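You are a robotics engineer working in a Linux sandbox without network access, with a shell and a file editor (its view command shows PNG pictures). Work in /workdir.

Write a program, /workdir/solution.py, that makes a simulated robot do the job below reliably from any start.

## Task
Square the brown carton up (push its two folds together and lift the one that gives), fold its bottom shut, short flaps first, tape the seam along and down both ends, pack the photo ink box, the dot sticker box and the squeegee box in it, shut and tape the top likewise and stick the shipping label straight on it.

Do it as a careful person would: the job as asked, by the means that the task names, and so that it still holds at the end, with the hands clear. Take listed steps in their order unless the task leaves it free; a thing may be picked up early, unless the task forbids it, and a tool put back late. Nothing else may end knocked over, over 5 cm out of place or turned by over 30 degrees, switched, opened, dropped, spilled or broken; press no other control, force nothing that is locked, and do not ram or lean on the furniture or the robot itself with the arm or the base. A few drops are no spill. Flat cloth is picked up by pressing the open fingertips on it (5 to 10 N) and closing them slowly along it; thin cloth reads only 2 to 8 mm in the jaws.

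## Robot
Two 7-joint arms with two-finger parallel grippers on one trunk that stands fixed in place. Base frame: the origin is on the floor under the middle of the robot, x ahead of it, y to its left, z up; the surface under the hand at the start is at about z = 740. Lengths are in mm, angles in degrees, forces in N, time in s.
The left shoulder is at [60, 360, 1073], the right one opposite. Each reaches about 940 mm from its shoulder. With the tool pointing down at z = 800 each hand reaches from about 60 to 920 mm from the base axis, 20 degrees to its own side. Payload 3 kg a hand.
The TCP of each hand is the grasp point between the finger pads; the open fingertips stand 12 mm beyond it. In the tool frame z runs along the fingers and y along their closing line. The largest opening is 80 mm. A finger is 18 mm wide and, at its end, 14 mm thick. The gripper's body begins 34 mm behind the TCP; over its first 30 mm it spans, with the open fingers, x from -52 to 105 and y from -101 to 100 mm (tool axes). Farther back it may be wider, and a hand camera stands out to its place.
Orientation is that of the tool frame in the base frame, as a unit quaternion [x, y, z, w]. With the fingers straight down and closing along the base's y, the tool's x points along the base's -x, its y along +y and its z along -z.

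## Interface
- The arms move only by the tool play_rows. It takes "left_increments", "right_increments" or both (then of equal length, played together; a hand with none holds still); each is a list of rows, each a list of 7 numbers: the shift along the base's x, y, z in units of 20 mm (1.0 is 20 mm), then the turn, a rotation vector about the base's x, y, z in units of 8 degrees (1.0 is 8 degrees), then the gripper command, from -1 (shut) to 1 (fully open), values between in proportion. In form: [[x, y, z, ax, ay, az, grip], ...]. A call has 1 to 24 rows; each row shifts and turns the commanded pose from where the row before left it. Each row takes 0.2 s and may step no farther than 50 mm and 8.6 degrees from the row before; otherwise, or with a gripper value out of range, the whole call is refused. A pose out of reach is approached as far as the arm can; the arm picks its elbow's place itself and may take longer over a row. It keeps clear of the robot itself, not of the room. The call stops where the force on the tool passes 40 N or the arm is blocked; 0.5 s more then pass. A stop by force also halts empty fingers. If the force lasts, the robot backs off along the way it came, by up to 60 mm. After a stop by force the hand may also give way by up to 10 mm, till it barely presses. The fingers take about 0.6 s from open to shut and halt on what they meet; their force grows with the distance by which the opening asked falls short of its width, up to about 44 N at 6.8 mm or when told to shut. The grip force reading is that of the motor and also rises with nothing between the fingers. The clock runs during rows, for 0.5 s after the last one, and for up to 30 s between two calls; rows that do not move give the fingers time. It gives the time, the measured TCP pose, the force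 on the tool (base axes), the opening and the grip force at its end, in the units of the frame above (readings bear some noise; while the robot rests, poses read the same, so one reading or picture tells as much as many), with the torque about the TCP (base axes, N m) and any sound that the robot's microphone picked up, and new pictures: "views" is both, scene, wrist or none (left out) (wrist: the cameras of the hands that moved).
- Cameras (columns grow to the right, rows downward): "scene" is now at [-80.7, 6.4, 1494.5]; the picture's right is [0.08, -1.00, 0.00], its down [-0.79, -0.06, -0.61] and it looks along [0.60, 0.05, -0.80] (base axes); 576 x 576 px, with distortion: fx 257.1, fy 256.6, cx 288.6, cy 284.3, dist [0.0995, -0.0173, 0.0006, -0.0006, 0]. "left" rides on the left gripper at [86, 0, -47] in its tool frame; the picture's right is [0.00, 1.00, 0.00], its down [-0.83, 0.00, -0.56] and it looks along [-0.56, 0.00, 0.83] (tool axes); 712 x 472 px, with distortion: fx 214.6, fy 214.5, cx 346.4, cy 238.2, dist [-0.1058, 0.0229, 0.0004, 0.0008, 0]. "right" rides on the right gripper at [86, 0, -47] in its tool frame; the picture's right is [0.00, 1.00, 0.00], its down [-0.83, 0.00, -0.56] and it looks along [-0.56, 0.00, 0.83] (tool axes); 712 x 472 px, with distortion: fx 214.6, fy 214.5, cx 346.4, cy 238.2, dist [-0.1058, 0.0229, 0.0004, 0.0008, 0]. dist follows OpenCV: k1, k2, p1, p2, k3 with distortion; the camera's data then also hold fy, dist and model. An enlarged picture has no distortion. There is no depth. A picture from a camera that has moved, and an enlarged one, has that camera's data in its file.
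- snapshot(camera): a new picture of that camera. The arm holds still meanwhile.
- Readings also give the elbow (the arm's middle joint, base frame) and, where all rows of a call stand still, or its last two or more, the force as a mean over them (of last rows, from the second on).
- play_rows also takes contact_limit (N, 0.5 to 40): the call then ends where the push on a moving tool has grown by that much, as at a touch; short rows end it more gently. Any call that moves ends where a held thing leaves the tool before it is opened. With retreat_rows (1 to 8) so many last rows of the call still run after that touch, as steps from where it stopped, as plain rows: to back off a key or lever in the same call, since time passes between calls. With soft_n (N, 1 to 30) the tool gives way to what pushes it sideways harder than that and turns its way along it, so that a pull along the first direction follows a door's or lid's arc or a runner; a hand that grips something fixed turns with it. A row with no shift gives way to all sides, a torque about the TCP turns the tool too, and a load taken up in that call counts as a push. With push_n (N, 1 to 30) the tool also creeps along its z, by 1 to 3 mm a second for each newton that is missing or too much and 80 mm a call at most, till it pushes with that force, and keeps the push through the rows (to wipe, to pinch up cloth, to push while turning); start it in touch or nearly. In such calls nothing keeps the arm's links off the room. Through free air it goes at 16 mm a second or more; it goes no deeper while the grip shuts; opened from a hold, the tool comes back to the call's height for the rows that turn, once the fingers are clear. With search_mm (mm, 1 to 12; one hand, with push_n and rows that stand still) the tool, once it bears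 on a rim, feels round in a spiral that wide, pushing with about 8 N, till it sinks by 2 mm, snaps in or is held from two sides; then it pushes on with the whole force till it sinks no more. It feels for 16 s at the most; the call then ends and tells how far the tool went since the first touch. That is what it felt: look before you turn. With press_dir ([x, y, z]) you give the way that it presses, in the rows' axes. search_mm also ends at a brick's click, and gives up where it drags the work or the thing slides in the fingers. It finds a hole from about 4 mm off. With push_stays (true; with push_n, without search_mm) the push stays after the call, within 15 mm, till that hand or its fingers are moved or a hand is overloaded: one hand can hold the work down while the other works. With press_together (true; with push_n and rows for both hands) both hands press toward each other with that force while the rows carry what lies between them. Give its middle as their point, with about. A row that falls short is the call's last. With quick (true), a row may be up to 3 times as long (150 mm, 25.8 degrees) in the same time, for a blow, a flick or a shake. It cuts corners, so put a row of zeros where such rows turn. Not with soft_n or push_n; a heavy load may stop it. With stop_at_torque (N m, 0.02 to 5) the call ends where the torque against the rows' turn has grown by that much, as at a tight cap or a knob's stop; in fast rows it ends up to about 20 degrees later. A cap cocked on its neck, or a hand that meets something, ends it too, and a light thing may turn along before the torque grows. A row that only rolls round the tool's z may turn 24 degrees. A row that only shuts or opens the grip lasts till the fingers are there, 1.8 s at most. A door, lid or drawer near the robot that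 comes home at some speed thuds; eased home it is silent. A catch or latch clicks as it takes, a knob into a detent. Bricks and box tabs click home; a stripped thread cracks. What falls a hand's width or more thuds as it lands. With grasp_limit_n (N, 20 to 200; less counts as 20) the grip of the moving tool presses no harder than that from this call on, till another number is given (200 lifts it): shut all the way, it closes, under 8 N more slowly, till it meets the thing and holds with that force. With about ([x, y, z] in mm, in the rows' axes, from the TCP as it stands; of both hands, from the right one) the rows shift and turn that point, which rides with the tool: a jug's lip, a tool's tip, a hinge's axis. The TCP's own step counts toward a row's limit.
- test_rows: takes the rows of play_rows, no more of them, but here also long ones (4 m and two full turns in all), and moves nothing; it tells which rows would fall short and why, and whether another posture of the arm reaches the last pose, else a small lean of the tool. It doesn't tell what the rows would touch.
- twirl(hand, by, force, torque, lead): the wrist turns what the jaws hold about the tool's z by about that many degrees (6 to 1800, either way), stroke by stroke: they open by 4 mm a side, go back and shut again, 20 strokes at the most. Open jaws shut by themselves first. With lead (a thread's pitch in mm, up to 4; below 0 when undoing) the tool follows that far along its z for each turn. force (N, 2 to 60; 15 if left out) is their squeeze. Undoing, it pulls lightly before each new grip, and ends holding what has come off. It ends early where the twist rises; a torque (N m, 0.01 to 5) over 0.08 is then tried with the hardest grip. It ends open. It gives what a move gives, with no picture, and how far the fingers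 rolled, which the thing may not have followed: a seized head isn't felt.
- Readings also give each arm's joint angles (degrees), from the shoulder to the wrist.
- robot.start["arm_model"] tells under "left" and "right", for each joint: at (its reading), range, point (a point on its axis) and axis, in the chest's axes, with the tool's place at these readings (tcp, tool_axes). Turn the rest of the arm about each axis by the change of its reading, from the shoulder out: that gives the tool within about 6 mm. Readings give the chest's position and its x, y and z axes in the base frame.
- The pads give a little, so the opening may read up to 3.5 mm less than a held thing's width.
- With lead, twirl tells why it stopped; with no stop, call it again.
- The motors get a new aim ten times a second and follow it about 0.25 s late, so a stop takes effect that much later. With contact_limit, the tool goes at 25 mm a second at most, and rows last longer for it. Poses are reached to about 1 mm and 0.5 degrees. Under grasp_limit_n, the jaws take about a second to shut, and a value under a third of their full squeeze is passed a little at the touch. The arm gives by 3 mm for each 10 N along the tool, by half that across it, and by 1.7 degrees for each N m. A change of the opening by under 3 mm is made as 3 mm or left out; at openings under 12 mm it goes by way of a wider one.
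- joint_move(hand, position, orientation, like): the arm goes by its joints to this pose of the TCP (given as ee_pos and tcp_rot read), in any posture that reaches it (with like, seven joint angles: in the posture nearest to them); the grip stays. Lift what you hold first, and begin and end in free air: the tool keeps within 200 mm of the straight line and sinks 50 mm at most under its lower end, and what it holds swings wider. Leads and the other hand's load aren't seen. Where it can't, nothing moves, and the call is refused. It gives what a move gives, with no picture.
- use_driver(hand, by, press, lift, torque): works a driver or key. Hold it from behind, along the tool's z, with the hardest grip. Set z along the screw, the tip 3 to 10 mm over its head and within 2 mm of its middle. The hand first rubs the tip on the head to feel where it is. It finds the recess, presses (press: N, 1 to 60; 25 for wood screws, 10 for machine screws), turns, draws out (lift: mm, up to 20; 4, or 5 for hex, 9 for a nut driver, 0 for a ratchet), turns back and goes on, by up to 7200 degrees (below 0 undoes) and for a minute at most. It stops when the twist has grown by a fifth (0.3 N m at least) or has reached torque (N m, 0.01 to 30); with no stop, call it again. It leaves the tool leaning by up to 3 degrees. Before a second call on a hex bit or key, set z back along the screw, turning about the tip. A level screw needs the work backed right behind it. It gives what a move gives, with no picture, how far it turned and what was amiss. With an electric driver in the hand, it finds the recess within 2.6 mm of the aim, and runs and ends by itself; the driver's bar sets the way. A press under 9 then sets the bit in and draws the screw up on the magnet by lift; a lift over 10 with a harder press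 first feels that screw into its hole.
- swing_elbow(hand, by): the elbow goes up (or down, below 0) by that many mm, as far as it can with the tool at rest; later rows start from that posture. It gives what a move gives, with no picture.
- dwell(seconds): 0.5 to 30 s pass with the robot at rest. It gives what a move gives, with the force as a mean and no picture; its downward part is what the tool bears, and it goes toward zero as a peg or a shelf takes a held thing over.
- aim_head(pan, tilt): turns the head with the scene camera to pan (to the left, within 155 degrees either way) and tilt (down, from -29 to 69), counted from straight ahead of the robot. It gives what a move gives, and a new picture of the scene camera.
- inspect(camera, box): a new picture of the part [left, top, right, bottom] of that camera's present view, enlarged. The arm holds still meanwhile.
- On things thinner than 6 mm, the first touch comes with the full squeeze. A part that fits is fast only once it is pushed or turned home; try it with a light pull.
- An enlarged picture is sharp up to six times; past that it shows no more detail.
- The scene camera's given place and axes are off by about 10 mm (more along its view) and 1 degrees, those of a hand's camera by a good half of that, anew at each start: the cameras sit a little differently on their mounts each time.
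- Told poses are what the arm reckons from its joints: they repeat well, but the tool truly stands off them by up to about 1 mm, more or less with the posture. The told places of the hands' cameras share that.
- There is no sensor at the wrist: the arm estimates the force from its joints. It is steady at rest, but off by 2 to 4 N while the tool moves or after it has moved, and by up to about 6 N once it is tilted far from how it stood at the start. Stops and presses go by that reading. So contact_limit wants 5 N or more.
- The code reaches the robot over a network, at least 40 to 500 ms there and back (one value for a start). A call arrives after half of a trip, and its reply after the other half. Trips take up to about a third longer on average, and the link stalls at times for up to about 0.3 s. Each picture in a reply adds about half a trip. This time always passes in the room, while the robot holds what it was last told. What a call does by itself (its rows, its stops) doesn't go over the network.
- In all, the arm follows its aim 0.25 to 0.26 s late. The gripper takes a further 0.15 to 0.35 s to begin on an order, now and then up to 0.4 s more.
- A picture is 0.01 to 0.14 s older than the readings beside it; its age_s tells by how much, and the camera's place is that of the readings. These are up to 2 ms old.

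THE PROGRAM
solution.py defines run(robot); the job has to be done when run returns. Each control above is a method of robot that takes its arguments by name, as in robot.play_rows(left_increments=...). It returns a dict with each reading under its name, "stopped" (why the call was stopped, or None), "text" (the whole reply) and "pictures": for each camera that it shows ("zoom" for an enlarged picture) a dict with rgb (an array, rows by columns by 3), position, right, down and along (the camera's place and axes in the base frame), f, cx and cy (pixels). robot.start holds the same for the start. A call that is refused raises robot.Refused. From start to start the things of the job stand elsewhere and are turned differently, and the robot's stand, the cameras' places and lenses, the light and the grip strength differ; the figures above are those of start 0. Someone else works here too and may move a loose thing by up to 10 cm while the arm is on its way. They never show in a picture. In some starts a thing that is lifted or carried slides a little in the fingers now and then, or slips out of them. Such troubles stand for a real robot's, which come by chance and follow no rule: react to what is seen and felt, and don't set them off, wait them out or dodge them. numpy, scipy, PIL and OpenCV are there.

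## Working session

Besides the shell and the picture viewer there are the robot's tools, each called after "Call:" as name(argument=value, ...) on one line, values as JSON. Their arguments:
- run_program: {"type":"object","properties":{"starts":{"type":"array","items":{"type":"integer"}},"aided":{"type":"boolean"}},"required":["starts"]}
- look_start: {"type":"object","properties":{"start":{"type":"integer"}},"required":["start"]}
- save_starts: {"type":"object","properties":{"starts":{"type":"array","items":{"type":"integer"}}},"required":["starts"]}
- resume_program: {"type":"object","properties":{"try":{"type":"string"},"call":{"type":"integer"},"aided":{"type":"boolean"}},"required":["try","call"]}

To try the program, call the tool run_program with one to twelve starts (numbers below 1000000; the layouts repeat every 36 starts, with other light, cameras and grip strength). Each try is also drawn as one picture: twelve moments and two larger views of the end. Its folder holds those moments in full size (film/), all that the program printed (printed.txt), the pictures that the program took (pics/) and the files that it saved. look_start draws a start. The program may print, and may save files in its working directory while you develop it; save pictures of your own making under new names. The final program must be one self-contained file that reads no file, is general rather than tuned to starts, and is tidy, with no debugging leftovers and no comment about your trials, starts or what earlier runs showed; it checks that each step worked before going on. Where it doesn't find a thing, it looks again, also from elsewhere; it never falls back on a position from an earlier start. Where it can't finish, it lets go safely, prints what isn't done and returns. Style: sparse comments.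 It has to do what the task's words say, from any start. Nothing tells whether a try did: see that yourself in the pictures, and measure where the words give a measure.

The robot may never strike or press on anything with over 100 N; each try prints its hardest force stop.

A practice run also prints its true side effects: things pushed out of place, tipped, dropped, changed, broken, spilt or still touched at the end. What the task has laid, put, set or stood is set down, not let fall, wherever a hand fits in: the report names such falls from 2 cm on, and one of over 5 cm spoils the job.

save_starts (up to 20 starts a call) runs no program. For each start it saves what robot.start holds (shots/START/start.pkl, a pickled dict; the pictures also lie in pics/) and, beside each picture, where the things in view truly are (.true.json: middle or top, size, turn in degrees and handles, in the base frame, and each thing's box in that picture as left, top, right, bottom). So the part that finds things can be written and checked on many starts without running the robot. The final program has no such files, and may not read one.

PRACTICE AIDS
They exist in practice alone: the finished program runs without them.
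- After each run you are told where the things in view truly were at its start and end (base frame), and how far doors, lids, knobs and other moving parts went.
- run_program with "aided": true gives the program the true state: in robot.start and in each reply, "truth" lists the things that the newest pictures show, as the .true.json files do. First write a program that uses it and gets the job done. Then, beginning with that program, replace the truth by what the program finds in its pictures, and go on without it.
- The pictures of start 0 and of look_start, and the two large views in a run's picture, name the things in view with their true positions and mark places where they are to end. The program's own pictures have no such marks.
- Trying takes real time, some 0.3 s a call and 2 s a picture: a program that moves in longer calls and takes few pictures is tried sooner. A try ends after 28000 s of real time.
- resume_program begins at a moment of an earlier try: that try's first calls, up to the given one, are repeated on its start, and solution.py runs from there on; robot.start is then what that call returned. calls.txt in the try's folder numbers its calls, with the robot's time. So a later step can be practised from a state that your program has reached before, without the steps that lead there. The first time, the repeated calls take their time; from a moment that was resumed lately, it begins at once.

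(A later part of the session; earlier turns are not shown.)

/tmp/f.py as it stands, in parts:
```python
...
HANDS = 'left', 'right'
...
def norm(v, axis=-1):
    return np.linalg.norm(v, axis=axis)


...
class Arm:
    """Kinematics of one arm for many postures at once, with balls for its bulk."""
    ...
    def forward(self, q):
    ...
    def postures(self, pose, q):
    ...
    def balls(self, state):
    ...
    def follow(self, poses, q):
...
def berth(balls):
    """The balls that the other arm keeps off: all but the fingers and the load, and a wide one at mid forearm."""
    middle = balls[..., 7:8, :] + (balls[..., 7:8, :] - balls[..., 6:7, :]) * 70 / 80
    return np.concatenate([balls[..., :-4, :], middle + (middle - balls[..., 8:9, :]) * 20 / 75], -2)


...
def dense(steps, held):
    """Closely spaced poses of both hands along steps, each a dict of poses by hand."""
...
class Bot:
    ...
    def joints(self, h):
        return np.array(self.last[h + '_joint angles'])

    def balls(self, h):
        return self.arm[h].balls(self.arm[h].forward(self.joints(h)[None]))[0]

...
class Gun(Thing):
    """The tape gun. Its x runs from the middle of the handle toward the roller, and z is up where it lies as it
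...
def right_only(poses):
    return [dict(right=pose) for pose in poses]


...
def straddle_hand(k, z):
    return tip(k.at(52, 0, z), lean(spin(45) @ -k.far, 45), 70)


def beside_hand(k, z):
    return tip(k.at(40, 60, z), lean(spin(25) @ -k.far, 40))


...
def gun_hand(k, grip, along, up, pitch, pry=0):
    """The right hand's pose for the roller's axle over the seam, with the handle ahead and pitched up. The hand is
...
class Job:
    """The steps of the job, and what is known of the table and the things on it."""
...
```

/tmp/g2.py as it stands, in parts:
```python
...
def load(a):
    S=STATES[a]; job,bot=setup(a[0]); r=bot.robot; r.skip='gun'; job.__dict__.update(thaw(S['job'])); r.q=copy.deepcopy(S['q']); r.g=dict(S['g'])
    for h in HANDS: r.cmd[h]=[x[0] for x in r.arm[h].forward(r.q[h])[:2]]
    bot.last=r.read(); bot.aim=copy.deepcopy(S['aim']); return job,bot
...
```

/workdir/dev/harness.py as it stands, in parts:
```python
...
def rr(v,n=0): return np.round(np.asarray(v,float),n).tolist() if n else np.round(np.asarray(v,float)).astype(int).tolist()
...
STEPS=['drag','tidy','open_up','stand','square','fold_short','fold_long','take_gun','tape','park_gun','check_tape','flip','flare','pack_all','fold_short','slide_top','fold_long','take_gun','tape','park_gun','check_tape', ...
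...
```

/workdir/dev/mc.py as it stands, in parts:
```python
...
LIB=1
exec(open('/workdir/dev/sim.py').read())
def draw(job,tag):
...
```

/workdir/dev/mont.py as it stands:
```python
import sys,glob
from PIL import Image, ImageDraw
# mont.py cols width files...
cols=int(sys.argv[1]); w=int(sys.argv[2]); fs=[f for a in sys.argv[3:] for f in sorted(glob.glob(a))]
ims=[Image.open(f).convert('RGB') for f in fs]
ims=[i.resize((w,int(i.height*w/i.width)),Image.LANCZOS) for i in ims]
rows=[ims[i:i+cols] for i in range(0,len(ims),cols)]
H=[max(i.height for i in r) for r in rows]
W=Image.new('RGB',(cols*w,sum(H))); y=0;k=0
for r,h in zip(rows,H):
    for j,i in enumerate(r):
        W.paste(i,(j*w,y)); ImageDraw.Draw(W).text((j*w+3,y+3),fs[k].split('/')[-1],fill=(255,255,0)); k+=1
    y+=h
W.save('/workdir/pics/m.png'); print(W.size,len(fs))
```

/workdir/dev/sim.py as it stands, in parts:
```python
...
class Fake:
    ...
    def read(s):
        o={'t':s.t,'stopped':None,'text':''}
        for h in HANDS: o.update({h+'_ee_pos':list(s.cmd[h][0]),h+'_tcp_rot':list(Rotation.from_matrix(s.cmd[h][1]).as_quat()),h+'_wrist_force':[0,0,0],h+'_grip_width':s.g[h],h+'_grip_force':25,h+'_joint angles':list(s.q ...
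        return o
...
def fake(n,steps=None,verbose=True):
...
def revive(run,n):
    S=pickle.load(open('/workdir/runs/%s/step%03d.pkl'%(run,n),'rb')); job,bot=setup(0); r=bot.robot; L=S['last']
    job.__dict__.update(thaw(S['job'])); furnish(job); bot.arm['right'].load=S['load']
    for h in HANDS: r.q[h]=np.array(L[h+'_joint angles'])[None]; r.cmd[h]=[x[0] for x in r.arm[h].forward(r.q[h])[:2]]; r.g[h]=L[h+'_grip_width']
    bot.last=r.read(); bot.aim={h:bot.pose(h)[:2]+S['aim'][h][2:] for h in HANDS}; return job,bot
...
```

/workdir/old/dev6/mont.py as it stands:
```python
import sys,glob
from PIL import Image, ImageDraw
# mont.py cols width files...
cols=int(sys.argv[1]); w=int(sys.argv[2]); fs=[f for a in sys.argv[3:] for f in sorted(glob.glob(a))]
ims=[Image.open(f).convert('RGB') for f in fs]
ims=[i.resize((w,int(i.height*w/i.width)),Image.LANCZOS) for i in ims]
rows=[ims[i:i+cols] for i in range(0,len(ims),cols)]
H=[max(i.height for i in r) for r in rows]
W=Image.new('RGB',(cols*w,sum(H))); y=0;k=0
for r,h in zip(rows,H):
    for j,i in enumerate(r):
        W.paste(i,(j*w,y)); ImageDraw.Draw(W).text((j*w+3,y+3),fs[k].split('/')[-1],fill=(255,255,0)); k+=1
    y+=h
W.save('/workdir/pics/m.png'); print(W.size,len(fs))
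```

```bash
cd /workdir; R=runs/098_start467; python3 dev/mont.py 3 620 $R/pics/004_zoom.png $R/pics/217_zoom.png $R/pics/219_right.png $R/pics/236_right.png $R/pics/161_zoom.png $R/pics/163_right.png; sed -n 164,185p $R/calls.txt
```

```text
(1860, 1240) 6
164 223.2 s play_rows
165 228.1 s play_rows
166 230.5 s play_rows
167 232.2 s play_rows
168 235.2 s play_rows
169 236.3 s play_rows
170 238.1 s play_rows
171 240.0 s play_rows
172 242.6 s joint_move
173 243.8 s joint_move
174 245.2 s joint_move
175 246.5 s joint_move
176 247.2 s play_rows
177 249.1 s play_rows
178 249.9 s play_rows
179 251.8 s play_rows
180 254.0 s play_rows
181 255.9 s joint_move
182 259.3 s joint_move
183 262.1 s joint_move
184 263.3 s play_rows
185 263.4 s inspect
```

View /workdir/pics/m.png

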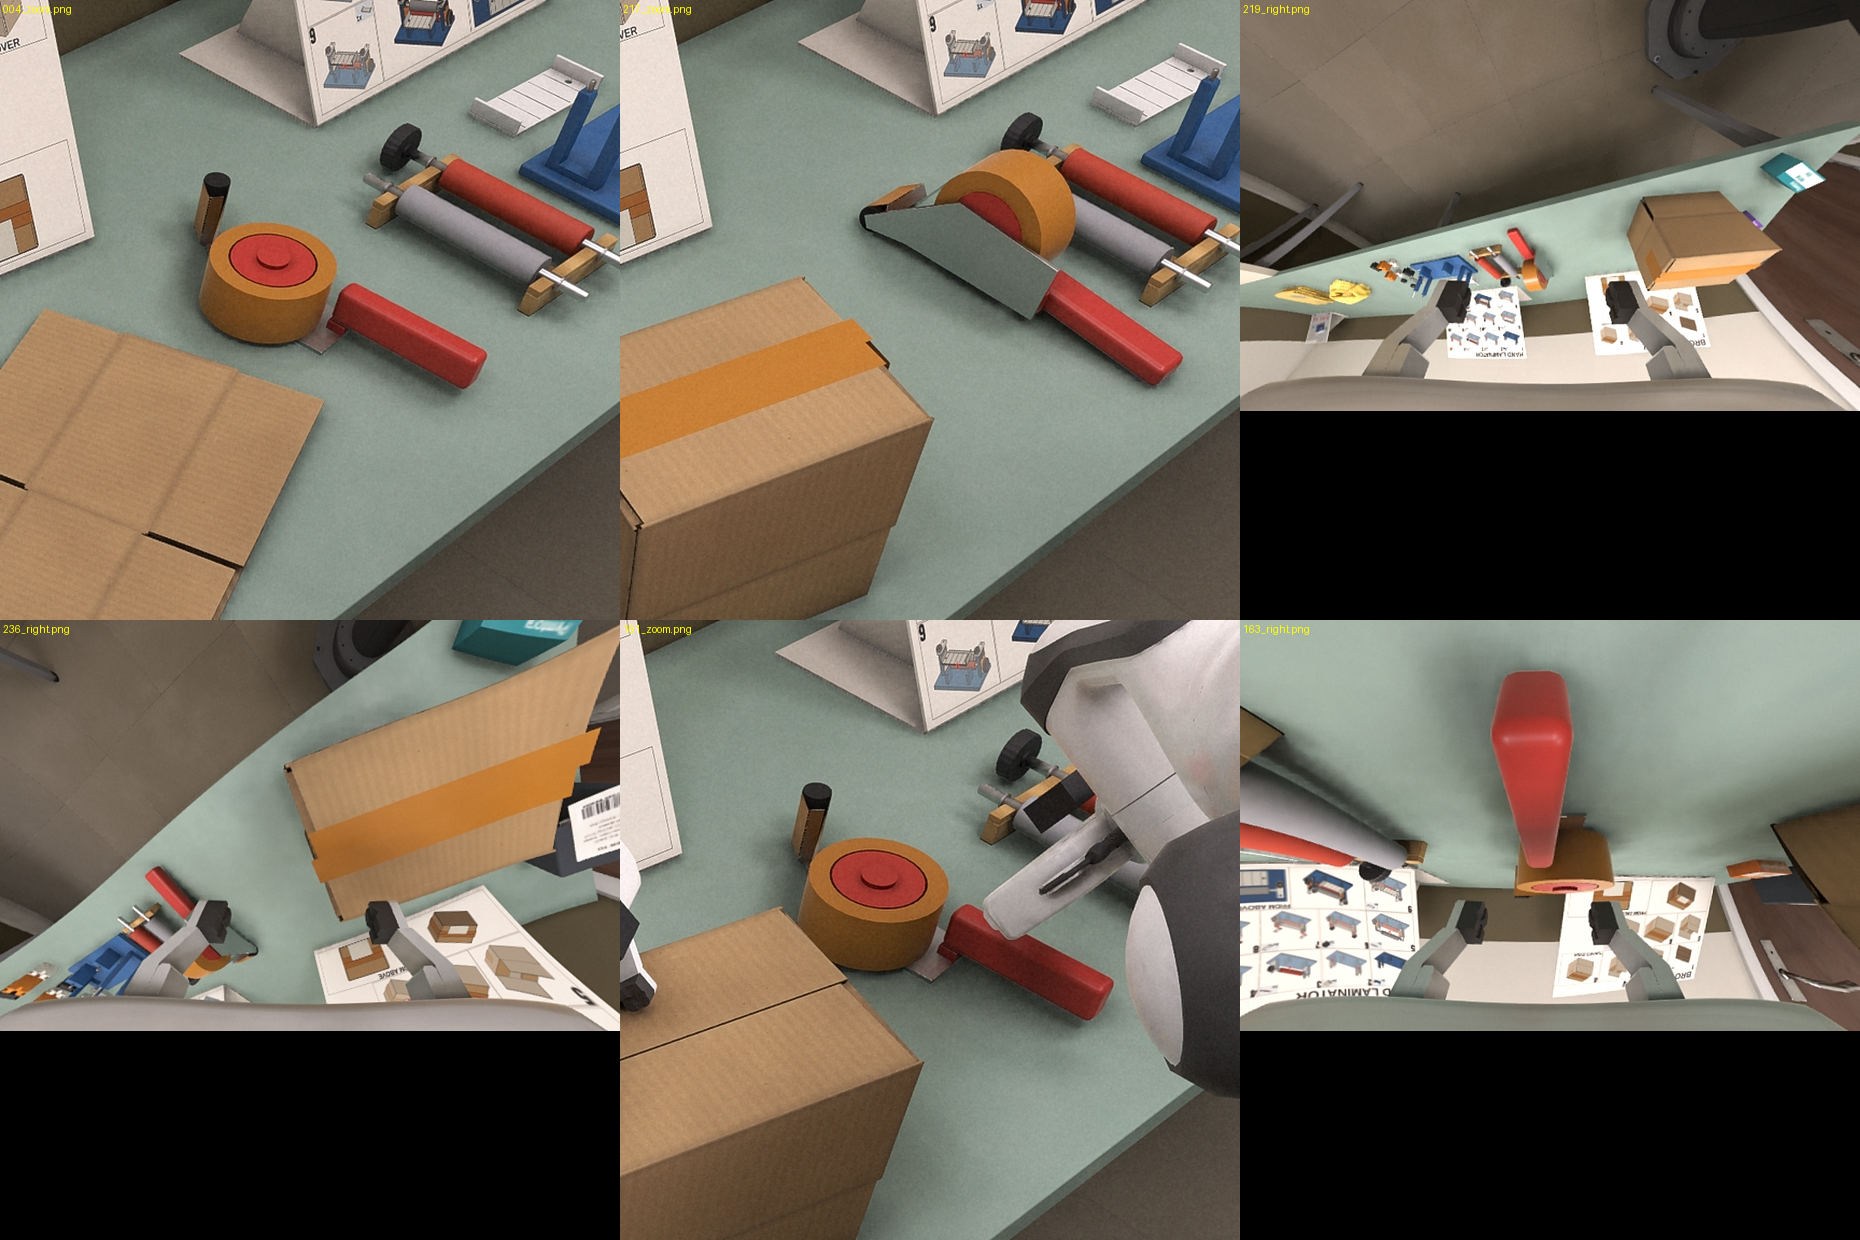

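```bash
cd /workdir; cat dev/sim.py dev/fake.py; grep -n "def tape_steps" -B32 -A12 src/30_poses*; grep -n "def fold_long" -A22 src/40_job*
```

```text
import glob,sys,os
exec(compile(''.join(open(f).read() for f in sorted(glob.glob('/workdir/src/*.py')))+open('/workdir/dev/harness.py').read(),'all','exec'))
LAYOUTS=json.load(open('/workdir/dev/layouts.json'))
np.set_printoptions(precision=1,suppress=True,linewidth=200)
class Fake:
    class Refused(Exception): pass
    def __init__(s,n):
        s.start=pickle.load(open('/workdir/shots/%d/start.pkl'%n,'rb')); s.arm={h:Arm(s.start['arm_model'][h],np.array(s.start['chest position']),SIDE[h]) for h in HANDS}
        s.q={h:np.array(s.start[h+'_joint angles'])[None] for h in HANDS}; s.g={h:80 for h in HANDS}; s.t=0
        s.cmd={h:[x[0] for x in s.arm[h].forward(s.q[h])[:2]] for h in HANDS}; s.start=dict(s.start,**s.read()); s.job=None; s.reset()
    def reset(s): s.mg=99; s.gap=99; s.err=0; s.near=(99,''); s.jm=0; s.scores=[]
    def read(s):
        o={'t':s.t,'stopped':None,'text':''}
        for h in HANDS: o.update({h+'_ee_pos':list(s.cmd[h][0]),h+'_tcp_rot':list(Rotation.from_matrix(s.cmd[h][1]).as_quat()),h+'_wrist_force':[0,0,0],h+'_grip_width':s.g[h],h+'_grip_force':25,h+'_joint angles':list(s.q[h][0])})
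        return o
    def play_rows(s,**kw):
        rows={h:np.array(kw[h+'_increments']) for h in HANDS if h+'_increments' in kw}; n=len(next(iter(rows.values())))
        for i in range(n):
            for h in rows:
                r=rows[h][i]; assert norm(r[:3])<=2.5 and norm(r[3:6])<=8.6/8,'step %s'%r
                p,R=s.cmd[h]; s.cmd[h]=p+r[:3]*20,Rotation.from_rotvec(np.radians(r[3:6]*8)).as_matrix()@R; s.g[h]=(r[6]+1)*40
                s.q[h],e,st=s.arm[h].solve(s.cmd[h],s.q[h],3); s.err=max(s.err,e[0]); s.mg=min(s.mg,s.arm[h].comfort(s.q[h],st)[0])
                if (i%2 or i==n-1) and s.cmd[h][0][2]<960:
                    P=hand_points((*s.cmd[h],s.g[h])); s.near=min(s.near,(P[-len(PALM):,2].min()-TABLE,h[0]+'table'))
                    for b in s.job.blocks.values():
                        if b.name!=s.skip and norm(b.middle-s.cmd[h][0])<260: s.near=min(s.near,(b.box().distance(P).min(),h[0]+b.name[:3]))
                    if s.skip!='gun' and h=='right': s.near=min(s.near,(min(b.distance(P).min() for b in s.job.gun.boxes()),'gun'))
            s.t+=0.2
            if i%2 or i==n-1: s.gap=min(s.gap,apart(*[s.arm[h].balls(s.arm[h].forward(s.q[h])) for h in HANDS])*1.5+10)
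        s.t+=0.8; return s.read()
    def joint_move(s,hand,position,orientation,like):
        s.q[hand]=np.array(like)[None]; s.cmd[hand]=vec(*position),Rotation.from_quat(orientation).as_matrix(); s.t+=4; s.jm+=1; return s.read()
Eye=lambda bot:None
Job.look=Job.shows_inside=lambda *a:True
Job.look_at_grip=lambda s:None
class Blind:
    def __getattr__(s,k): return lambda *a,**kw:[]
Eye=lambda bot:Blind()
def locate(thing,views): return Match(thing,100,100,0,np.zeros(3))
def fake(n,steps=None,verbose=True):
    r=Fake(n); job=r.job=Job(r); bot=job.bot; fill(job,LAYOUTS[n%36]); out=[]
    enter=bot.enter
    def loud(plan):
        r.scores.append('%.0f'%plan.score+('' if plan.score>=2.5 else '(%.0f,%.0f)'%tuple(w.score for w in plan.ways.values()))); plan.score=max(plan.score,0); enter(plan)
    bot.enter=loud; pick=job.pick; restage=job.restage; rake=job.tow
    def picking(h,block,*a): r.skip=block.name; pick(h,block,*a)
    def restaging(block,k): r.scores.append('(re:'+block.name[:3]); return restage(block,k)
    def raking(block,*t): r.skip=block.name; a=block.middle; ok=rake(block,*t); r.scores.append('(rake%s'%rr([(block.middle-a)@job.along,(block.middle-a)@job.back])); return ok
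    job.pick=picking; job.restage=restaging; job.tow=raking; job.taped=type('S',(set,),dict(remove=lambda s,x:None))()
    globals()['expect']=lambda c,why:c or 'fingers' in why or 'bear' in why or r.scores.append('(FAIL '+why)
    for name in steps or STEPS:
        r.reset(); r.skip='gun' if 'gun' in name or name=='tape' else None; t0=time.time()
        try: getattr(job,name)()
        except Exception as e: out.append('%s ABORT %r'%(name,e)); verbose and traceback.print_exc(); break
        bad=r.mg<4 or r.gap<10 or r.err>5 or r.near[0]<(-2 if name=='open_up' else 3) or any('(' in x and x!='2(' and not(name=='flare' and x[:2]=='2(') for x in r.scores)
        line='%s[%s m%.0f g%.0f e%.0f %s%.0f j%d]'%(name,' '.join(r.scores),r.mg,r.gap,r.err,r.near[1],r.near[0],r.jm)
        if verbose: print('%s t%.0f cpu%.1f'%(line,r.t,time.time()-t0),rr(r.q['left'][0]),rr(r.q['right'][0]))
        if bad: out.append(line)
        if name in ('drag','stand','square','flip','slide') and os.environ.get('AT'): d=job.carton.middle-job.corner; out.append('%s%d,%d,%d'%(name[:2],d@job.along,d@job.back,job.carton.yaw))
    return out,job
def setup(n):
    r=Fake(n); job=r.job=Job(r); bot=job.bot; fill(job,LAYOUTS[n]); r.skip=None; return job,bot
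def revive(run,n):
    S=pickle.load(open('/workdir/runs/%s/step%03d.pkl'%(run,n),'rb')); job,bot=setup(0); r=bot.robot; L=S['last']
    job.__dict__.update(thaw(S['job'])); furnish(job); bot.arm['right'].load=S['load']
    for h in HANDS: r.q[h]=np.array(L[h+'_joint angles'])[None]; r.cmd[h]=[x[0] for x in r.arm[h].forward(r.q[h])[:2]]; r.g[h]=L[h+'_grip_width']
    bot.last=r.read(); bot.aim={h:bot.pose(h)[:2]+S['aim'][h][2:] for h in HANDS}; return job,bot
def limits(bot,h,poses,q=None):
    arm=bot.arm[h]
    if q is None:
        Q=arm.postures(poses[0],bot.joints(h)); _,sc,tr=arm.follow(poses,Q); q=Q[np.minimum(sc,bot.free(tr)).argmax()]
    q=q[None]; w={}
    for i,p in enumerate(poses):
        q,e,st=arm.solve(p,q,2); el=st[2][0,3]; m=np.minimum(q-arm.low,arm.high-q)[0]
        for k,v in [('q%d'%(j+1),m[j]) for j in range(7)]+[('elz',(el[2]-930)/5),('pole',(norm(el[:2]-(-110,0))-160)/3),('room',bot.free(arm.balls(st)[:,None])[0]),('err',99 if e[0]<5 else -50)]:
            w[k]=min(w.get(k,(999,)),(v,i))
    return ' '.join('%s:%.0f@%d%%'%(k,v,100*i/len(poses)) for k,(v,i) in sorted(w.items(),key=lambda x:x[1])[:3] if v<25)
NAMES='l3 l3 l3 l4 l4 l4 l5 l5 l5b l5b l6 l6 l7 l7 l7 h h h h cam blk'.split()
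def pair(a,b):
    d=(norm(a[:,:,None]-b[:,None])-Arm.RADII[:,None]-Arm.RADII)[:,:-4,:-4]; i,j,k=np.unravel_index(d.argmin(),d.shape)
    return '%.0f@%d%%:%s-%s'%(d.min(),100*i/len(a),NAMES[j],NAMES[k])
if __name__=='__main__' and 'LIB' not in globals():
    if len(sys.argv)==2: fake(int(sys.argv[1]))
    else:
        from multiprocessing import Pool
        ns=list(range(36)) if sys.argv[1]=='all' else [int(a) for a in sys.argv[1].split(',')]
        def one(n): return fake(n,STEPS[:int(sys.argv[2])+1],False)[0]
        for n,o in zip(ns,Pool(2).map(one,ns,1)): print(n,rr(LAYOUTS[n]['corner'][:2]),*o)
exec(open('/workdir/dev/bik.py').read())
exec(open('/workdir/dev/plan.py').read())
class Fake:
    Refused=Exception
    def __init__(s,q,g=None):
        s.q={h:np.array(q[h],float) for h in ARM}; s.g=dict(g or {'left':80,'right':80}); s.t=0
        s.cmd={h:ARM[h].fk(s.q[h])[:2] for h in ARM}; s.reset(); s.start=dict(s.read(),arm_model=S0['arm_model']); s.start['chest position']=S0['chest position']
    def reset(s): s.mg={h:(99,0) for h in ARM}; s.gp=(999,); s.err=0; s.low=2000
    def read(s):
        o={'t':s.t,'stopped':None,'text':''}
        for h in ARM:
            p,R=s.cmd[h]; o.update({h+'_ee_pos':list(p.round(1)),h+'_tcp_rot':list(Rot.from_matrix(R).as_quat()),h+'_wrist_force':[0,0,0],h+'_grip_width':s.g[h],h+'_joint angles':list(s.q[h])})
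        return o
    def note(s):
        for h in ARM:
            m=ARM[h].margin(s.q[h]); s.mg[h]=min(s.mg[h],(int(m.min()),int(m.argmin())+1))
        s.gp=min(s.gp,gap(s.q['left'],s.q['right'],s.g['left'],s.g['right'])+(round(s.t,1),))
    def play_rows(s,**kw):
        rows={h:np.array(kw[h+'_increments']) for h in ARM if h+'_increments' in kw}; n=len(next(iter(rows.values())))
        for i in range(n):
            for h in rows:
                r=rows[h][i]; assert np.linalg.norm(r[:3])<=2.5 and (np.linalg.norm(r[3:6])<=8.6/8 or np.linalg.norm(np.cross(r[3:6],s.cmd[h][1][:,2]))<0.02),'step %s'%r
                p,R=s.cmd[h]; s.cmd[h]=p+r[:3]*20,Rot.from_rotvec(np.radians(r[3:6]*8)).as_matrix()@R; s.g[h]=(r[6]+1)*40
                q,e,_=step(ARM[h],s.cmd[h][0][None],s.cmd[h][1][None],s.q[h][None],2); s.q[h]=q[0]; s.err=max(s.err,e[0])
            s.t+=0.2
            if i%2 or i==n-1: s.note()
        s.t+=0.8; return s.read()
    def joint_move(s,hand,position,orientation,like):
        s.q[hand]=np.array(like); s.cmd[hand]=A(*position),Rot.from_quat(orientation).as_matrix(); s.t+=3; return s.read()
    def dwell(s,seconds): s.t+=seconds; return s.read()
    def rep(s,tag):
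        print('%-10s t%3.0f err%3.0f L%s R%s gap%s'%(tag,s.t,s.err,s.mg['left'],s.mg['right'],s.gp),s.q['left'].round().astype(int),s.q['right'].round().astype(int)); s.reset()
def lastq(run,n=None):
    L=[l for l in map(json.loads,open(glob.glob('/workdir/runs/%s*/log.jsonl'%run)[0])) if 'left_joint angles' in l[3] and (n is None or l[0]<=n)]
    return {h:L[-1][3][h+'_joint angles'] for h in ARM}
46-def beside_hand(k,z): return tip(k.at(40,60,z),lean(spin(25)@-k.far,40))
47-
48-def sagged(points,angle):
49-    """Waypoints that get behind a flared flap, lowered if it is bent out farther than usual."""
50-    return [(x,z+min(0,75*cos(angle)-32)*np.interp(z,[30,52],[1,0])) for x,z in points]
51-
52-def long_arc(angle):
53-    """(across, height) of a fingertip that folds a long flap in from this angle."""
54-    flared=sagged([(165,22),(158,22),(150,22),(141,27),(133,32),(120,42),(107,52)],angle) if angle<-8 else [(130,57),(118,57),(106,57)]
55-    return flared+[(95,57),(85,57),(75,55),(65,50),(56,41),(49,31),(44,20),(40,9),(38,2),(38,-1)]
56-
57-def long_steps(k):
58-    """An outline of the folding of the long flaps, for picking postures."""
59-    far,near=long_arc(k.flaps[2]),long_arc(k.flaps[3])
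60-    steps=[dict(left=far_hand(k,*far[0]),right=hold_hand(k,100)),dict(right=hold_hand(k,-21))]+[dict(left=far_hand(k,*p)) for p in far[::3]]
61-    steps+=right_only([hold_hand(k,100),near_hand(k,near[0][0],90),near_hand(k,*near[0]),near_hand(k,*near[-1])])
62-    return steps+[dict(left=straddle_hand(k,-6))]
63-
64-def gun_hand(k,grip,along,up,pitch,pry=0):
65-    """The right hand's pose for the roller's axle over the seam, with the handle ahead and pitched up. The hand is pitched more by the angle that the gun pries the jaws."""
66-    x=-cos(pitch)*k.left-sin(pitch)*Z; y=-sin(pitch)*k.left+cos(pitch)*Z; axes=np.column_stack([x,y,np.cross(x,y)])
67-    return k.at(along,0,up+1.75)+axes@(grip[0]-Gun.ROLLER),axes@spin(-pry)@grip[1],0
68-
69-def roller_hand(k,grip,run,pitch,press,pry=0,drag=2):
70-    """The same for a point run mm along the tape from mid seam, aimed so that the yielding arm presses with that force."""
71-    end=np.sign(run); over=abs(run)-108.5; normal=heading(90-end*90*np.clip(over/20,0,1))[:2]
72-    axle=vec(end*min(abs(run),108.5),-max(over-20,0))+12*normal
73-    force=press*normal-drag*vec(normal[1],-normal[0])
74-    lever=200*vec(-sin(pitch),cos(pitch))-33*vec(cos(pitch),sin(pitch))
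75-    along,up=axle-0.25*(force-(0,3.5))-4.4e-5*(force@lever-315*cos(pitch))*lever
76-    return gun_hand(k,grip,along,up,pitch,pry)
77-
78:def tape_steps(k,grip):
79-    """An outline of the taping, for picking postures."""
80-    first=[(-150,20,92),(-112,-52,97),(-112,5,97),(-105,9,80),(-40,10,80)]; rest=[(110,9,75),(135,14,60),(130,-4,24),(114,-58,20),(195,-10,55),(170,70,75),(0,90,85)]
81-    steps=right_only(gun_hand(k,grip,*p) for p in first)+[dict(left=p) for p in (straddle_hand(k,25),beside_hand(k,20),beside_hand(k,-8))]
82-    return steps+right_only(gun_hand(k,grip,*p) for p in rest)
83-
84-def lay_gun_poses(gun,side):
85-    """The gun hangs by its end; the hand tips it so that it won't stand on its roller, and draws it out flat."""
86-    toward=heading(gun.yaw)
87-    arc=[(100,375,0),(250,345,45),(250,295,45),(200,277,45),(140,247,45),(80,195,45),(35,130,45),(8,60,30),(0,20,30),(0,2,30)]
88-    return [(gun.at(Gun.END)+toward*x+Z*z,lean(toward,tilt,side),0) for x,z,tilt in arc]
89-
90-def clamp_hands(middle,yaw,turned,tilt,squeeze):
189:    def fold_long(self):
190-        """The right hand holds the short flaps flush for the far flap, then folds the near one. The left ends holding both."""
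191-        k=self.carton; bot=self.bot; far,near=long_arc(k.flaps[2]),long_arc(k.flaps[3])
192-        self.hover(k,lambda:long_steps(k),lambda:tape_steps(k,Gun.GRIP))
193-        if k.flaps[2:].max()<20: bot.go(dict(right=hold_hand(k,-21)),step=25)
194-        bot.play([dict(left=far_hand(k,*p)) for p in far[1:]])
195-        bot.go(dict(left=far_hand(k,38,-6),right=hold_hand(k,100)))
196-        bot.go(dict(right=near_hand(k,near[0][0]+5,95))); k.flaps[:3]=90; self.look(k)
197-        bot.go(dict(right=near_hand(k,*near[0])))
198-        bot.play(right_only(near_hand(k,*p) for p in near[1:]+[(38,-3)]))
199-        k.flaps[3]=90; self.look(k)
200-        bot.go(dict(left=shifted(far_hand(k,38,33),0,70))); bot.go(dict(left=straddle_hand(k,33))); bot.go(dict(left=straddle_hand(k,-6)),step=15)
201-        bot.go(dict(right=shifted(near_hand(k,60,150),-k.left*80))); self.look(k)
202-        expect(k.flaps[2:].min()>75,'a long flap is not down')
```

```bash
cd /workdir; R=runs/098_start467; python3 - <<'E'
from PIL import Image
R='/workdir/runs/098_start467/film/'
a=Image.open(R+'07_201s.png'); print(a.size)
import glob
for d in sorted(glob.glob('/workdir/runs/*start*')):
    n=int(d.split('start')[-1])
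    if n%36==35: print(d, open(d+'/printed.txt').read()[-400:].replace('\n',' | '))
E
```

```text
(640, 400)
/workdir/runs/069_start107 452 take_gun] Trying to shut and tape the top: the tape gun is out of reach | [489 take_gun] Trying to shut and tape the top: the tape gun is out of reach | [525 take_gun] Trying to shut and tape the top: the tape gun is out of reach | [577 take_gun] Trying to shut and tape the top: the tape gun is out of reach | Not done: shut and tape the top; put the tape gun back; stick the label on | t 946.1 real 1858 | 
/workdir/runs/083_start215 The carton is packed, taped and labelled. | t 775.6 real 1639 | 
/workdir/runs/094_start431 e measured one | Trying to shut and tape the bottom: stopped (right hand): the held thing left the tool; the commanded pose is now the measured one | Trying to shut and tape the bottom: not in view: tape gun | Not done: shut and tape the bottom; turn the carton over; pack the photo ink box; pack the dot sticker box; pack the squeegee box; shut and tape the top; stick the label on; put the tape gun back | 
/workdir/runs/097_start35 tep 94 off 0.7 t 3.4; r 0 step 48 off 0.4 t 2.2; r 1 step 29 off 1.1 t 1.5; r 1 step 36 off 0.9 t 1.8; r 1 step 25 off 2.6 t 1.4; r 1 step 28 off 1.9 t 1.5; r 1 step 30 off 0.6 t 1.5; r 1 step 25 off 3.1 t 1.3; l 0 step 36 off 0.1 t 1.6; r 0 step 22 off 3.2 t 1.3; r 1 step 25 off 1.2 t 1.4; r 1 step 27 off 0.5 t 1.4; r 1 step 27 off 1.3 t 1.4; r 1 step 20 off 3.5 t 1.4; r 1 step 21 off 0.3 t 1.4; 
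/workdir/runs/098_start467 bottom: not in view: tape gun | Trying to shut and tape the bottom: not in view: tape gun | Trying to shut and tape the bottom: not in view: tape gun | Trying to shut and tape the bottom: not in view: tape gun | Not done: shut and tape the bottom; turn the carton over; pack the photo ink box; pack the dot sticker box; pack the squeegee box; shut and tape the top; stick the label on; put the tape gun back | 
```

```bash
cd /workdir; export OMP_NUM_THREADS=1 OPENBLAS_NUM_THREADS=1; cat > /tmp/c35.py <<'E'
import sys
LIB=1
exec(open('/workdir/dev/sim.py').read())
NM='l3 l3 l3 l4 l4 l4 l5 l5 l5b l5b l6 l6 l7 l7 l7 h h h h cam blk mid'.split()
def one(n):
    log=[]; orig=Fake.play_rows; strip=Job.lay_strip; on=[0]
    def rows(s,**kw):
        if not on[0]: return orig(s,**kw)
        ks=[k for k in kw if 'increments' in k]; m=len(kw[ks[0]]); out=[]
        for i in range(m):
            r=orig(s,**{k:kw[k][i:i+1] for k in ks})
            a,b=[berth(s.arm[h].balls(s.arm[h].forward(s.q[h])))[0] for h in HANDS]; rad=np.r_[Arm.RADII[:-4],64]
            d=norm(a[:,None]-b)-rad[:,None]-rad; j,k=np.unravel_index(d.argmin(),d.shape); out.append((d.min(),'%s%d-%s%d'%(NM[j],j,NM[k],k),i+1,m))
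        log.append(out); return r
    def ls(s): on[0]=1; strip(s); on[0]=0; log.append([(0,str(rr(s.bot.joints('left')))+str(rr(s.bot.joints('right'))),0,0)])
    Fake.play_rows=rows; Job.lay_strip=ls
    fake(n,STEPS[:STEPS.index('tape')+1],False); Fake.play_rows=orig; Job.lay_strip=strip
    c=[o for o in log if o[0][3]==14][-1]
    return '%d corner %s | %s | later %s %s'%(n,' '.join('%.0f'%x[0] for x in c),c[8][1],['%.0f %s'%min(o)[:2] for o in log[-5:-1]],log[-1][0][1])
from multiprocessing import Pool
for o in Pool(2).imap(one,[int(a) for a in sys.argv[1].split(',')]): print(o,flush=True)
E
grep -n "^STEPS" dev/harness.py; time python3 /tmp/c35.py 35,6,33,0,2,7,8,14,16,23,29,4
```

```text
56:STEPS=['drag','tidy','open_up','stand','square','fold_short','fold_long','take_gun','tape','park_gun','check_tape','flip','flare','pack_all','fold_short','slide_top','fold_long','take_gun','tape','park_gun','check_tape','label','return_gun']
35 corner 62 63 56 48 50 68 82 97 110 109 108 106 106 107 | mid21-cam19 | later ['108 mid21-cam19', '109 mid21-cam19', '68 l5b8-cam19', '46 l5b8-cam19'] [-24, 53, 61, 100, -6, 55, -95][-42, 51, 110, 130, -111, 67, -107]
6 corner 71 70 72 61 43 42 58 67 74 75 76 76 77 78 | l57-cam19 | later ['79 l57-cam19', '80 l57-cam19', '44 l5b8-cam19', '43 l5b8-cam19'] [-16, 73, 68, 71, -25, 69, -86][-49, 36, 100, 122, -106, 40, -110]
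33 corner 71 70 70 56 35 30 44 47 52 53 53 54 54 56 | l57-cam19 | later ['57 l57-cam19', '58 l57-cam19', '34 l5b8-cam19', '35 l5b8-cam19'] [1, 78, 71, 57, -29, 75, -86][-64, 60, 118, 141, -113, 66, -112]
0 corner 65 66 61 50 43 54 72 82 95 96 96 96 96 98 | l57-cam19 | later ['98 mid21-cam19', '100 mid21-cam19', '54 l5b8-cam19', '44 l5b8-cam19'] [-14, 61, 62, 86, -13, 61, -91][-57, 48, 117, 136, -108, 63, -105]
2 corner 64 64 54 33 22 32 39 47 60 61 61 61 61 63 | l57-cam19 | later ['65 l57-cam19', '67 l57-cam19', '35 l5b8-cam19', '28 l5b8-cam19'] [9, 67, 55, 63, -10, 70, -93][-76, 55, 128, 148, -105, 66, -106]
7 corner 65 66 61 50 43 54 72 82 95 96 96 96 96 98 | l57-cam19 | later ['98 mid21-cam19', '100 mid21-cam19', '54 l5b8-cam19', '44 l5b8-cam19'] [-14, 61, 62, 86, -13, 61, -91][-57, 49, 117, 136, -108, 63, -105]
8 corner 60 53 45 22 20 35 35 50 55 58 61 63 65 65 | l43-l610 | later ['65 l43-l610', '64 l43-l610', '30 l57-cam19', '21 l5b8-cam19'] [8, 61, 47, 67, 0, 68, -97][-71, 53, 124, 144, -107, 63, -107]
14 corner 70 70 69 57 38 37 55 60 68 68 69 69 70 71 | l57-cam19 | later ['72 l57-cam19', '74 l57-cam19', '40 l5b8-cam19', '39 l5b8-cam19'] [-10, 73, 67, 67, -24, 70, -87][-53, 53, 109, 130, -113, 57, -113]
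16 corner 65 66 62 53 46 57 77 88 101 101 101 101 100 101 | l57-cam19 | later ['102 mid21-cam19', '103 mid21-cam19', '57 l5b8-cam19', '47 l5b8-cam19'] [-14, 60, 63, 90, -13, 59, -91][-60, 47, 122, 140, -105, 66, -102]
23 corner 71 70 71 58 36 31 45 48 53 54 54 55 55 57 | l57-cam19 | later ['58 l57-cam19', '59 l57-cam19', '35 l5b8-cam19', '35 l5b8-cam19'] [-2, 78, 72, 57, -30, 75, -86][-70, 41, 116, 135, -106, 47, -108]
29 corner 68 68 64 50 34 37 55 59 69 69 70 70 70 72 | l57-cam19 | later ['73 l57-cam19', '75 l57-cam19', '39 l5b8-cam19', '36 l5b8-cam19'] [-4, 70, 64, 68, -19, 69, -89][-58, 62, 116, 139, -114, 69, -112]
4 corner 73 72 75 66 45 40 53 64 69 70 70 71 71 73 | l57-cam19 | later ['74 l57-cam19', '75 l57-cam19', '43 l5b8-cam19', '44 l5b8-cam19'] [-7, 77, 72, 67, -30, 71, -84][-58, 57, 115, 137, -113, 64, -111]
real	1m40.192s
user	3m14.957s
sys	0m1.574s
```

```bash
cd /workdir; cat runs/094_start431/printed.txt | cut -c1-220; ls runs/083_start215 runs/083_start215/film runs/094_start431/film | tr '\n' ' '; python3 - <<'E'
import json
for run in ('083_start215','069_start107'):
    try: L=[json.loads(l) for l in open('/workdir/runs/%s/log.jsonl'%run)]
    except Exception as e: print(e); continue
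    print(run,len(L),str(L[5])[:300])
    for l in L:
        r=l[3] if len(l)>3 and isinstance(l[3],dict) else {}
        if 'left_joint angles' in r and 'tape' in str(l[1:3])[:60] and r['t']<330: print(l[0],str(l[1:3])[:50],r['t'],[round(x) for x in r['left_joint angles']],[round(x) for x in r['right_joint angles']])
E
```

```text
Trying to shut and tape the bottom: row 1 (row 1: joint 1, 5 at its end (1 is at the shoulder); short by 23.0 mm and 1.0 degrees)
Trying to shut and tape the bottom: row 2 (row 2: the arm would meet the other arm; short by 8.0 mm and 0.0 degrees)
Trying to shut and tape the bottom: stopped (right hand): the held thing left the tool; the commanded pose is now the measured one
Trying to shut and tape the bottom: stopped (right hand): the held thing left the tool; the commanded pose is now the measured one
Trying to shut and tape the bottom: not in view: tape gun
Not done: shut and tape the bottom; turn the carton over; pack the photo ink box; pack the dot sticker box; pack the squeegee box; shut and tape the top; stick the label on; put the tape gun back
runs/083_start215: calls.txt dev.txt end.json film film.png look006.pkl look009.pkl look012.pkl look015.pkl look018.pkl look022.pkl look026.pkl look032.pkl look039.pkl look043.pkl look054.pkl look061.pkl look072.pkl look076.pkl look089.pkl look094.pkl look100.pkl look107.pkl look115.pkl look120.pkl look127.pkl look130.pkl look134.pkl look138.pkl look149.pkl look181.pkl look187.pkl look199.pkl look205.pkl look216.pkl look227.pkl look232.pkl look237.pkl look241.pkl look250.pkl look262.pkl look267.pkl look271.pkl look280.pkl look292.pkl look296.pkl look300.pkl look309.pkl look320.pkl look326.pkl look331.pkl look340.pkl look346.pkl look354.pkl look359.pkl look366.pkl look369.pkl look373.pkl look377.pkl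 look388.pkl look419.pkl look422.pkl look428.pkl look432.pkl look443.pkl look474.pkl look477.pkl look480.pkl pics printed.txt solution.py step018.pkl step032.pkl step054.pkl step072.pkl step089.pkl step100.pkl step127.pkl step143.pkl step167.pkl step174.pkl step181.pkl step199.pkl step227.pkl step257.pkl step287.pkl step316.pkl step326.pkl step340.pkl step366.pkl step382.pkl step406.pkl step413.pkl step419.pkl step477.pkl step480.pkl  runs/083_start215/film: 00_0s.png 01_22s.png 02_67s.png 03_92s.png 04_143s.png 05_186s.png 06_261s.png 07_345s.png 08_480s.png 09_598s.png 10_776s.png 11_779s.png  runs/094_start431/film: 00_0s.png 01_37s.png 02_57s.png 03_80s.png 04_100s.png 05_132s.png 06_158s.png 07_203s.png 08_239s.png 09_299s.png 10_350s.png 11_445s.png [Errno 2] No such file or directory: '/workdir/runs/083_start215/log.jsonl'
[Errno 2] No such file or directory: '/workdir/runs/069_start107/log.jsonl'
```

```bash
cd /workdir; python3 - <<'E'
from PIL import Image
R='/workdir/runs/098_start467/'
a=Image.open(R+'film/07_201s.png').crop((120,0,520,400)).resize((900,900),Image.LANCZOS)
b=Image.open(R+'pics/182_left.png'); c=Image.open(R+'pics/183_right.png')
m=Image.new('RGB',(1612,944)); m.paste(a,(0,0)); m.paste(b,(900,0)); m.paste(c,(900,472)); m.save('/workdir/pics/m.png')
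E
```

```text
(no output)
```

View /workdir/pics/m.png

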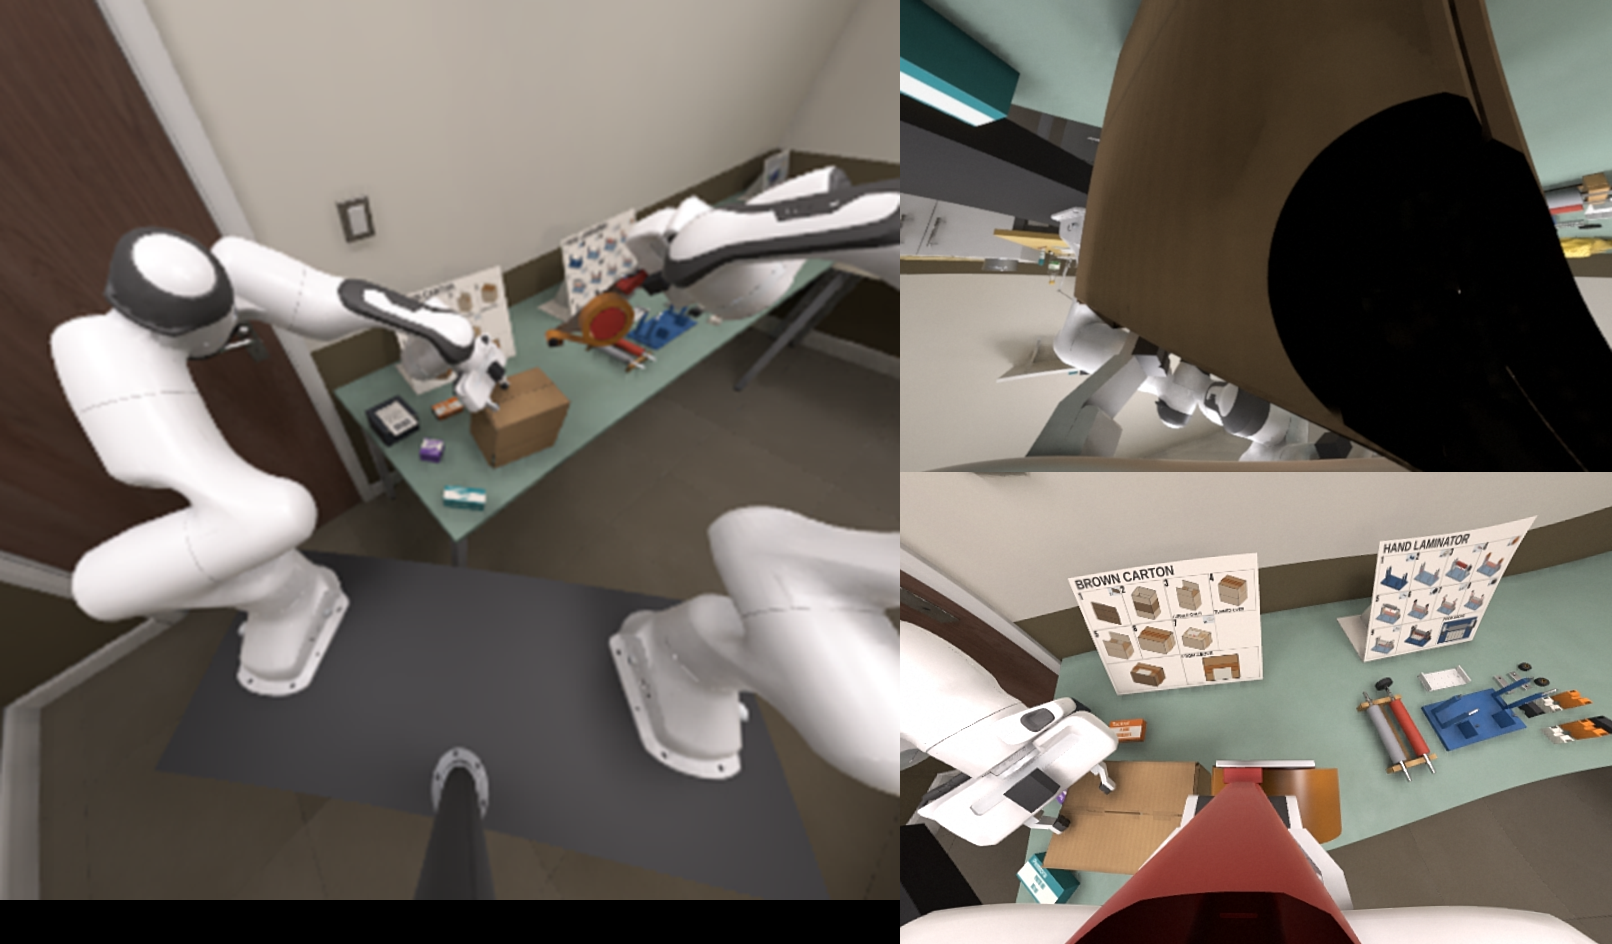

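```bash
cd /workdir; export OMP_NUM_THREADS=1 OPENBLAS_NUM_THREADS=1; cat > /tmp/d35.py <<'E'
import sys
LIB=1
exec(open('/workdir/dev/sim.py').read())
NM='l3 l3 l3 l4 l4 l4 l5 l5 l5b l5b l6 l6 l7 l7 l7 h h h h cam blk mid'.split()
rad=np.r_[Arm.RADII[:-4],64]
for run,n in (('083_start215',143),('083_start215',167),('083_start215',382),('083_start215',406)):
    S=pickle.load(open('/workdir/runs/%s/step%03d.pkl'%(run,n),'rb')); print(n,rr(S['last']['left_joint angles']),rr(S['last']['right_joint angles']))
job,bot=revive('083_start215',143); k=job.carton; print(k.middle,k.yaw,bot.arm['left'].points)
corner=[(119,9,75),(124,9,73),(130,11,68),(135,13,60),(137,11,52),(137,8,44),(137,5,36),(136,1,29),(133,-2,24),(128,-3,24)]
L,Rr=bot.arm['left'],bot.arm['right']
ql,_,tl=L.follow(dense([dict(left=p) for p in (straddle_hand(k,-6),straddle_hand(k,25),beside_hand(k,20),beside_hand(k,-8))],bot.aim)['left'],bot.joints('left')[None]); print('left',rr(ql[0])); a=berth(tl[0,-1]); print(a.round())
poses=dense(right_only(gun_hand(k,Gun.GRIP,*p) for p in [(-150,20,92),(-112,-52,97),(-112,5,97),(-105,9,80),(-40,10,80)]+corner[:9]),bot.aim)['right']
Q=Rr.postures(poses[0],bot.joints('right')); qe,sc,tr=Rr.follow(poses,Q)
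for i in np.argsort(-sc)[:14]:
    b=berth(tr[i,-1]); d=norm(a[:,None]-b)-rad[:,None]-rad; j,m=np.unravel_index(d.argmin(),d.shape); s=norm(b-L.points[1])-rad
    print('%.0f'%sc[i],rr(Q[i]),rr(qe[i]),'gap %.0f %s%d-%s%d'%(d.min(),NM[j],j,NM[m],m),'shoulder %.0f %s'%(s.min(),NM[s.argmin()]),'upper %.0f'%d[:3].min(),b[[11,13,16]].round().tolist())
E
python3 /tmp/d35.py
```

```text
143 [-33, 47, 68, 122, 4, 28, -85] [20, 27, -35, 94, 50, 57, -86]
167 [-60, 35, 85, 122, 5, 60, -100] [103, -48, -67, 132, -97, 31, -123]
382 [-22, 48, 56, 120, 18, 23, -100] [-47, 31, 46, 97, 5, 44, -60]
406 [-44, 28, 65, 123, 16, 56, -113] [-68, 63, 106, 135, -109, 45, -122]
[564.1 -77.1 740. ] -57.486685471410944 [[  60.1  360.  1073.1]
 [  60.1  360.  1073.1]
 [ 115.4  348.3 1384. ]
 [ 192.1  321.8 1369.4]
 [ 547.7  198.  1257.7]
 [ 547.7  198.  1257.7]
 [ 630.7  168.7 1150.8]]
left [-25, 52, 61, 102, -5, 53, -94]
[[ 129.  392. 1132.]
 [ 179.  416. 1175.]
 [ 229.  440. 1218.]
 [ 322.  372. 1277.]
 [ 339.  412. 1235.]
 [ 355.  452. 1194.]
 [ 448.  367. 1237.]
 [ 486.  310. 1197.]
 [ 493.  208. 1211.]
 [ 527.  158. 1176.]
 [ 568.  103. 1133.]
 [ 596.  158. 1082.]
 [ 687.  136. 1125.]
 [ 665.  101. 1075.]
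 [ 642.   66. 1025.]
 [ 558.   74.  979.]
 [ 600.   47.  979.]
 [ 643.   20.  979.]
 [ 685.   -7.  979.]
 [ 658.   90.  920.]
 [ 606.   10. 1000.]
 [ 527.  273. 1150.]]
17 [-79, 69, 97, 127, -97, 27, -145] [14, 31, 64, 123, -114, 87, -118] gap 121 l57-cam19 shoulder 175 l7 upper 135 [[216.0, 89.0, 1121.0], [211.0, 162.0, 1070.0], [328.0, 181.0, 1021.0]]
15 [-77, 79, 100, 127, -101, 35, -147] [9, 36, 70, 123, -118, 91, -120] gap 121 l57-cam19 shoulder 175 l7 upper 135 [[215.0, 87.0, 1118.0], [211.0, 162.0, 1070.0], [328.0, 181.0, 1021.0]]
14 [115, -25, -109, 107, -142, -18, -69] [84, 16, -14, 121, -97, 62, -112] gap 121 l57-cam19 shoulder 175 l7 upper 135 [[217.0, 95.0, 1128.0], [211.0, 162.0, 1070.0], [328.0, 181.0, 1021.0]]
14 [-80, 61, 95, 126, -93, 19, -144] [-53, -29, 118, 121, -84, 45, -112] gap 121 l57-cam19 shoulder 175 l7 upper 135 [[217.0, 95.0, 1128.0], [211.0, 162.0, 1070.0], [328.0, 181.0, 1021.0]]
14 [116, -23, -111, 109, -133, -18, -78] [94, 17, -25, 121, -95, 60, -112] gap 121 l57-cam19 shoulder 175 l7 upper 135 [[217.0, 95.0, 1128.0], [211.0, 162.0, 1070.0], [328.0, 181.0, 1021.0]]
13 [117, -21, -114, 111, -122, -19, -88] [109, 20, -41, 121, -92, 55, -112] gap 121 l57-cam19 shoulder 175 l7 upper 135 [[217.0, 95.0, 1128.0], [211.0, 162.0, 1070.0], [328.0, 181.0, 1021.0]]
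10 [-59, 17, 59, 114, -110, -22, -98] [-59, -25, 125, 121, -87, 49, -112] gap 121 l57-cam19 shoulder 175 l7 upper 135 [[217.0, 95.0, 1128.0], [211.0, 162.0, 1070.0], [328.0, 181.0, 1021.0]]
8 [100, -58, -86, 126, -92, 17, -144] [128, 31, -65, 121, -82, 43, -113] gap 121 l57-cam19 shoulder 175 l7 upper 135 [[217.0, 94.0, 1128.0], [211.0, 162.0, 1070.0], [328.0, 181.0, 1021.0]]
5 [-76, 88, 103, 128, -105, 43, -149] [6, 43, 76, 124, -123, 97, -123] gap 121 l57-cam19 shoulder 175 l7 upper 135 [[215.0, 85.0, 1115.0], [211.0, 162.0, 1070.0], [328.0, 181.0, 1021.0]]
4 [115, -27, -104, 105, -158, -17, -54] [70, 15, 1, 121, -99, 66, -113] gap 121 l57-cam19 shoulder 175 l7 upper 135 [[217.0, 94.0, 1127.0], [211.0, 162.0, 1070.0], [328.0, 181.0, 1021.0]]
-4 [-65, 25, 73, 106, -146, -17, -65] [-89, -16, 159, 121, -96, 61, -112] gap 121 l57-cam19 shoulder 175 l7 upper 135 [[217.0, 95.0, 1128.0], [211.0, 162.0, 1070.0], [328.0, 181.0, 1021.0]]
-4 [-65, 26, 75, 105, -156, -17, -56] [-89, -16, 159, 121, -96, 61, -112] gap 121 l57-cam19 shoulder 175 l7 upper 135 [[217.0, 95.0, 1128.0], [211.0, 162.0, 1070.0], [328.0, 181.0, 1021.0]]
-13 [99, -36, -93, 129, -69, -2, -153] [140, 59, -84, 124, -51, 19, -126] gap 121 l57-cam19 shoulder 175 l7 upper 135 [[214.0, 83.0, 1110.0], [211.0, 162.0, 1070.0], [328.0, 181.0, 1021.0]]
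-14 [-46, 13, 43, 115, -100, -27, -105] [-40, -61, 96, 125, -48, 18, -128] gap 121 l57-cam19 shoulder 175 l7 upper 135 [[214.0, 81.0, 1108.0], [211.0, 162.0, 1070.0], [328.0, 181.0, 1021.0]]
```

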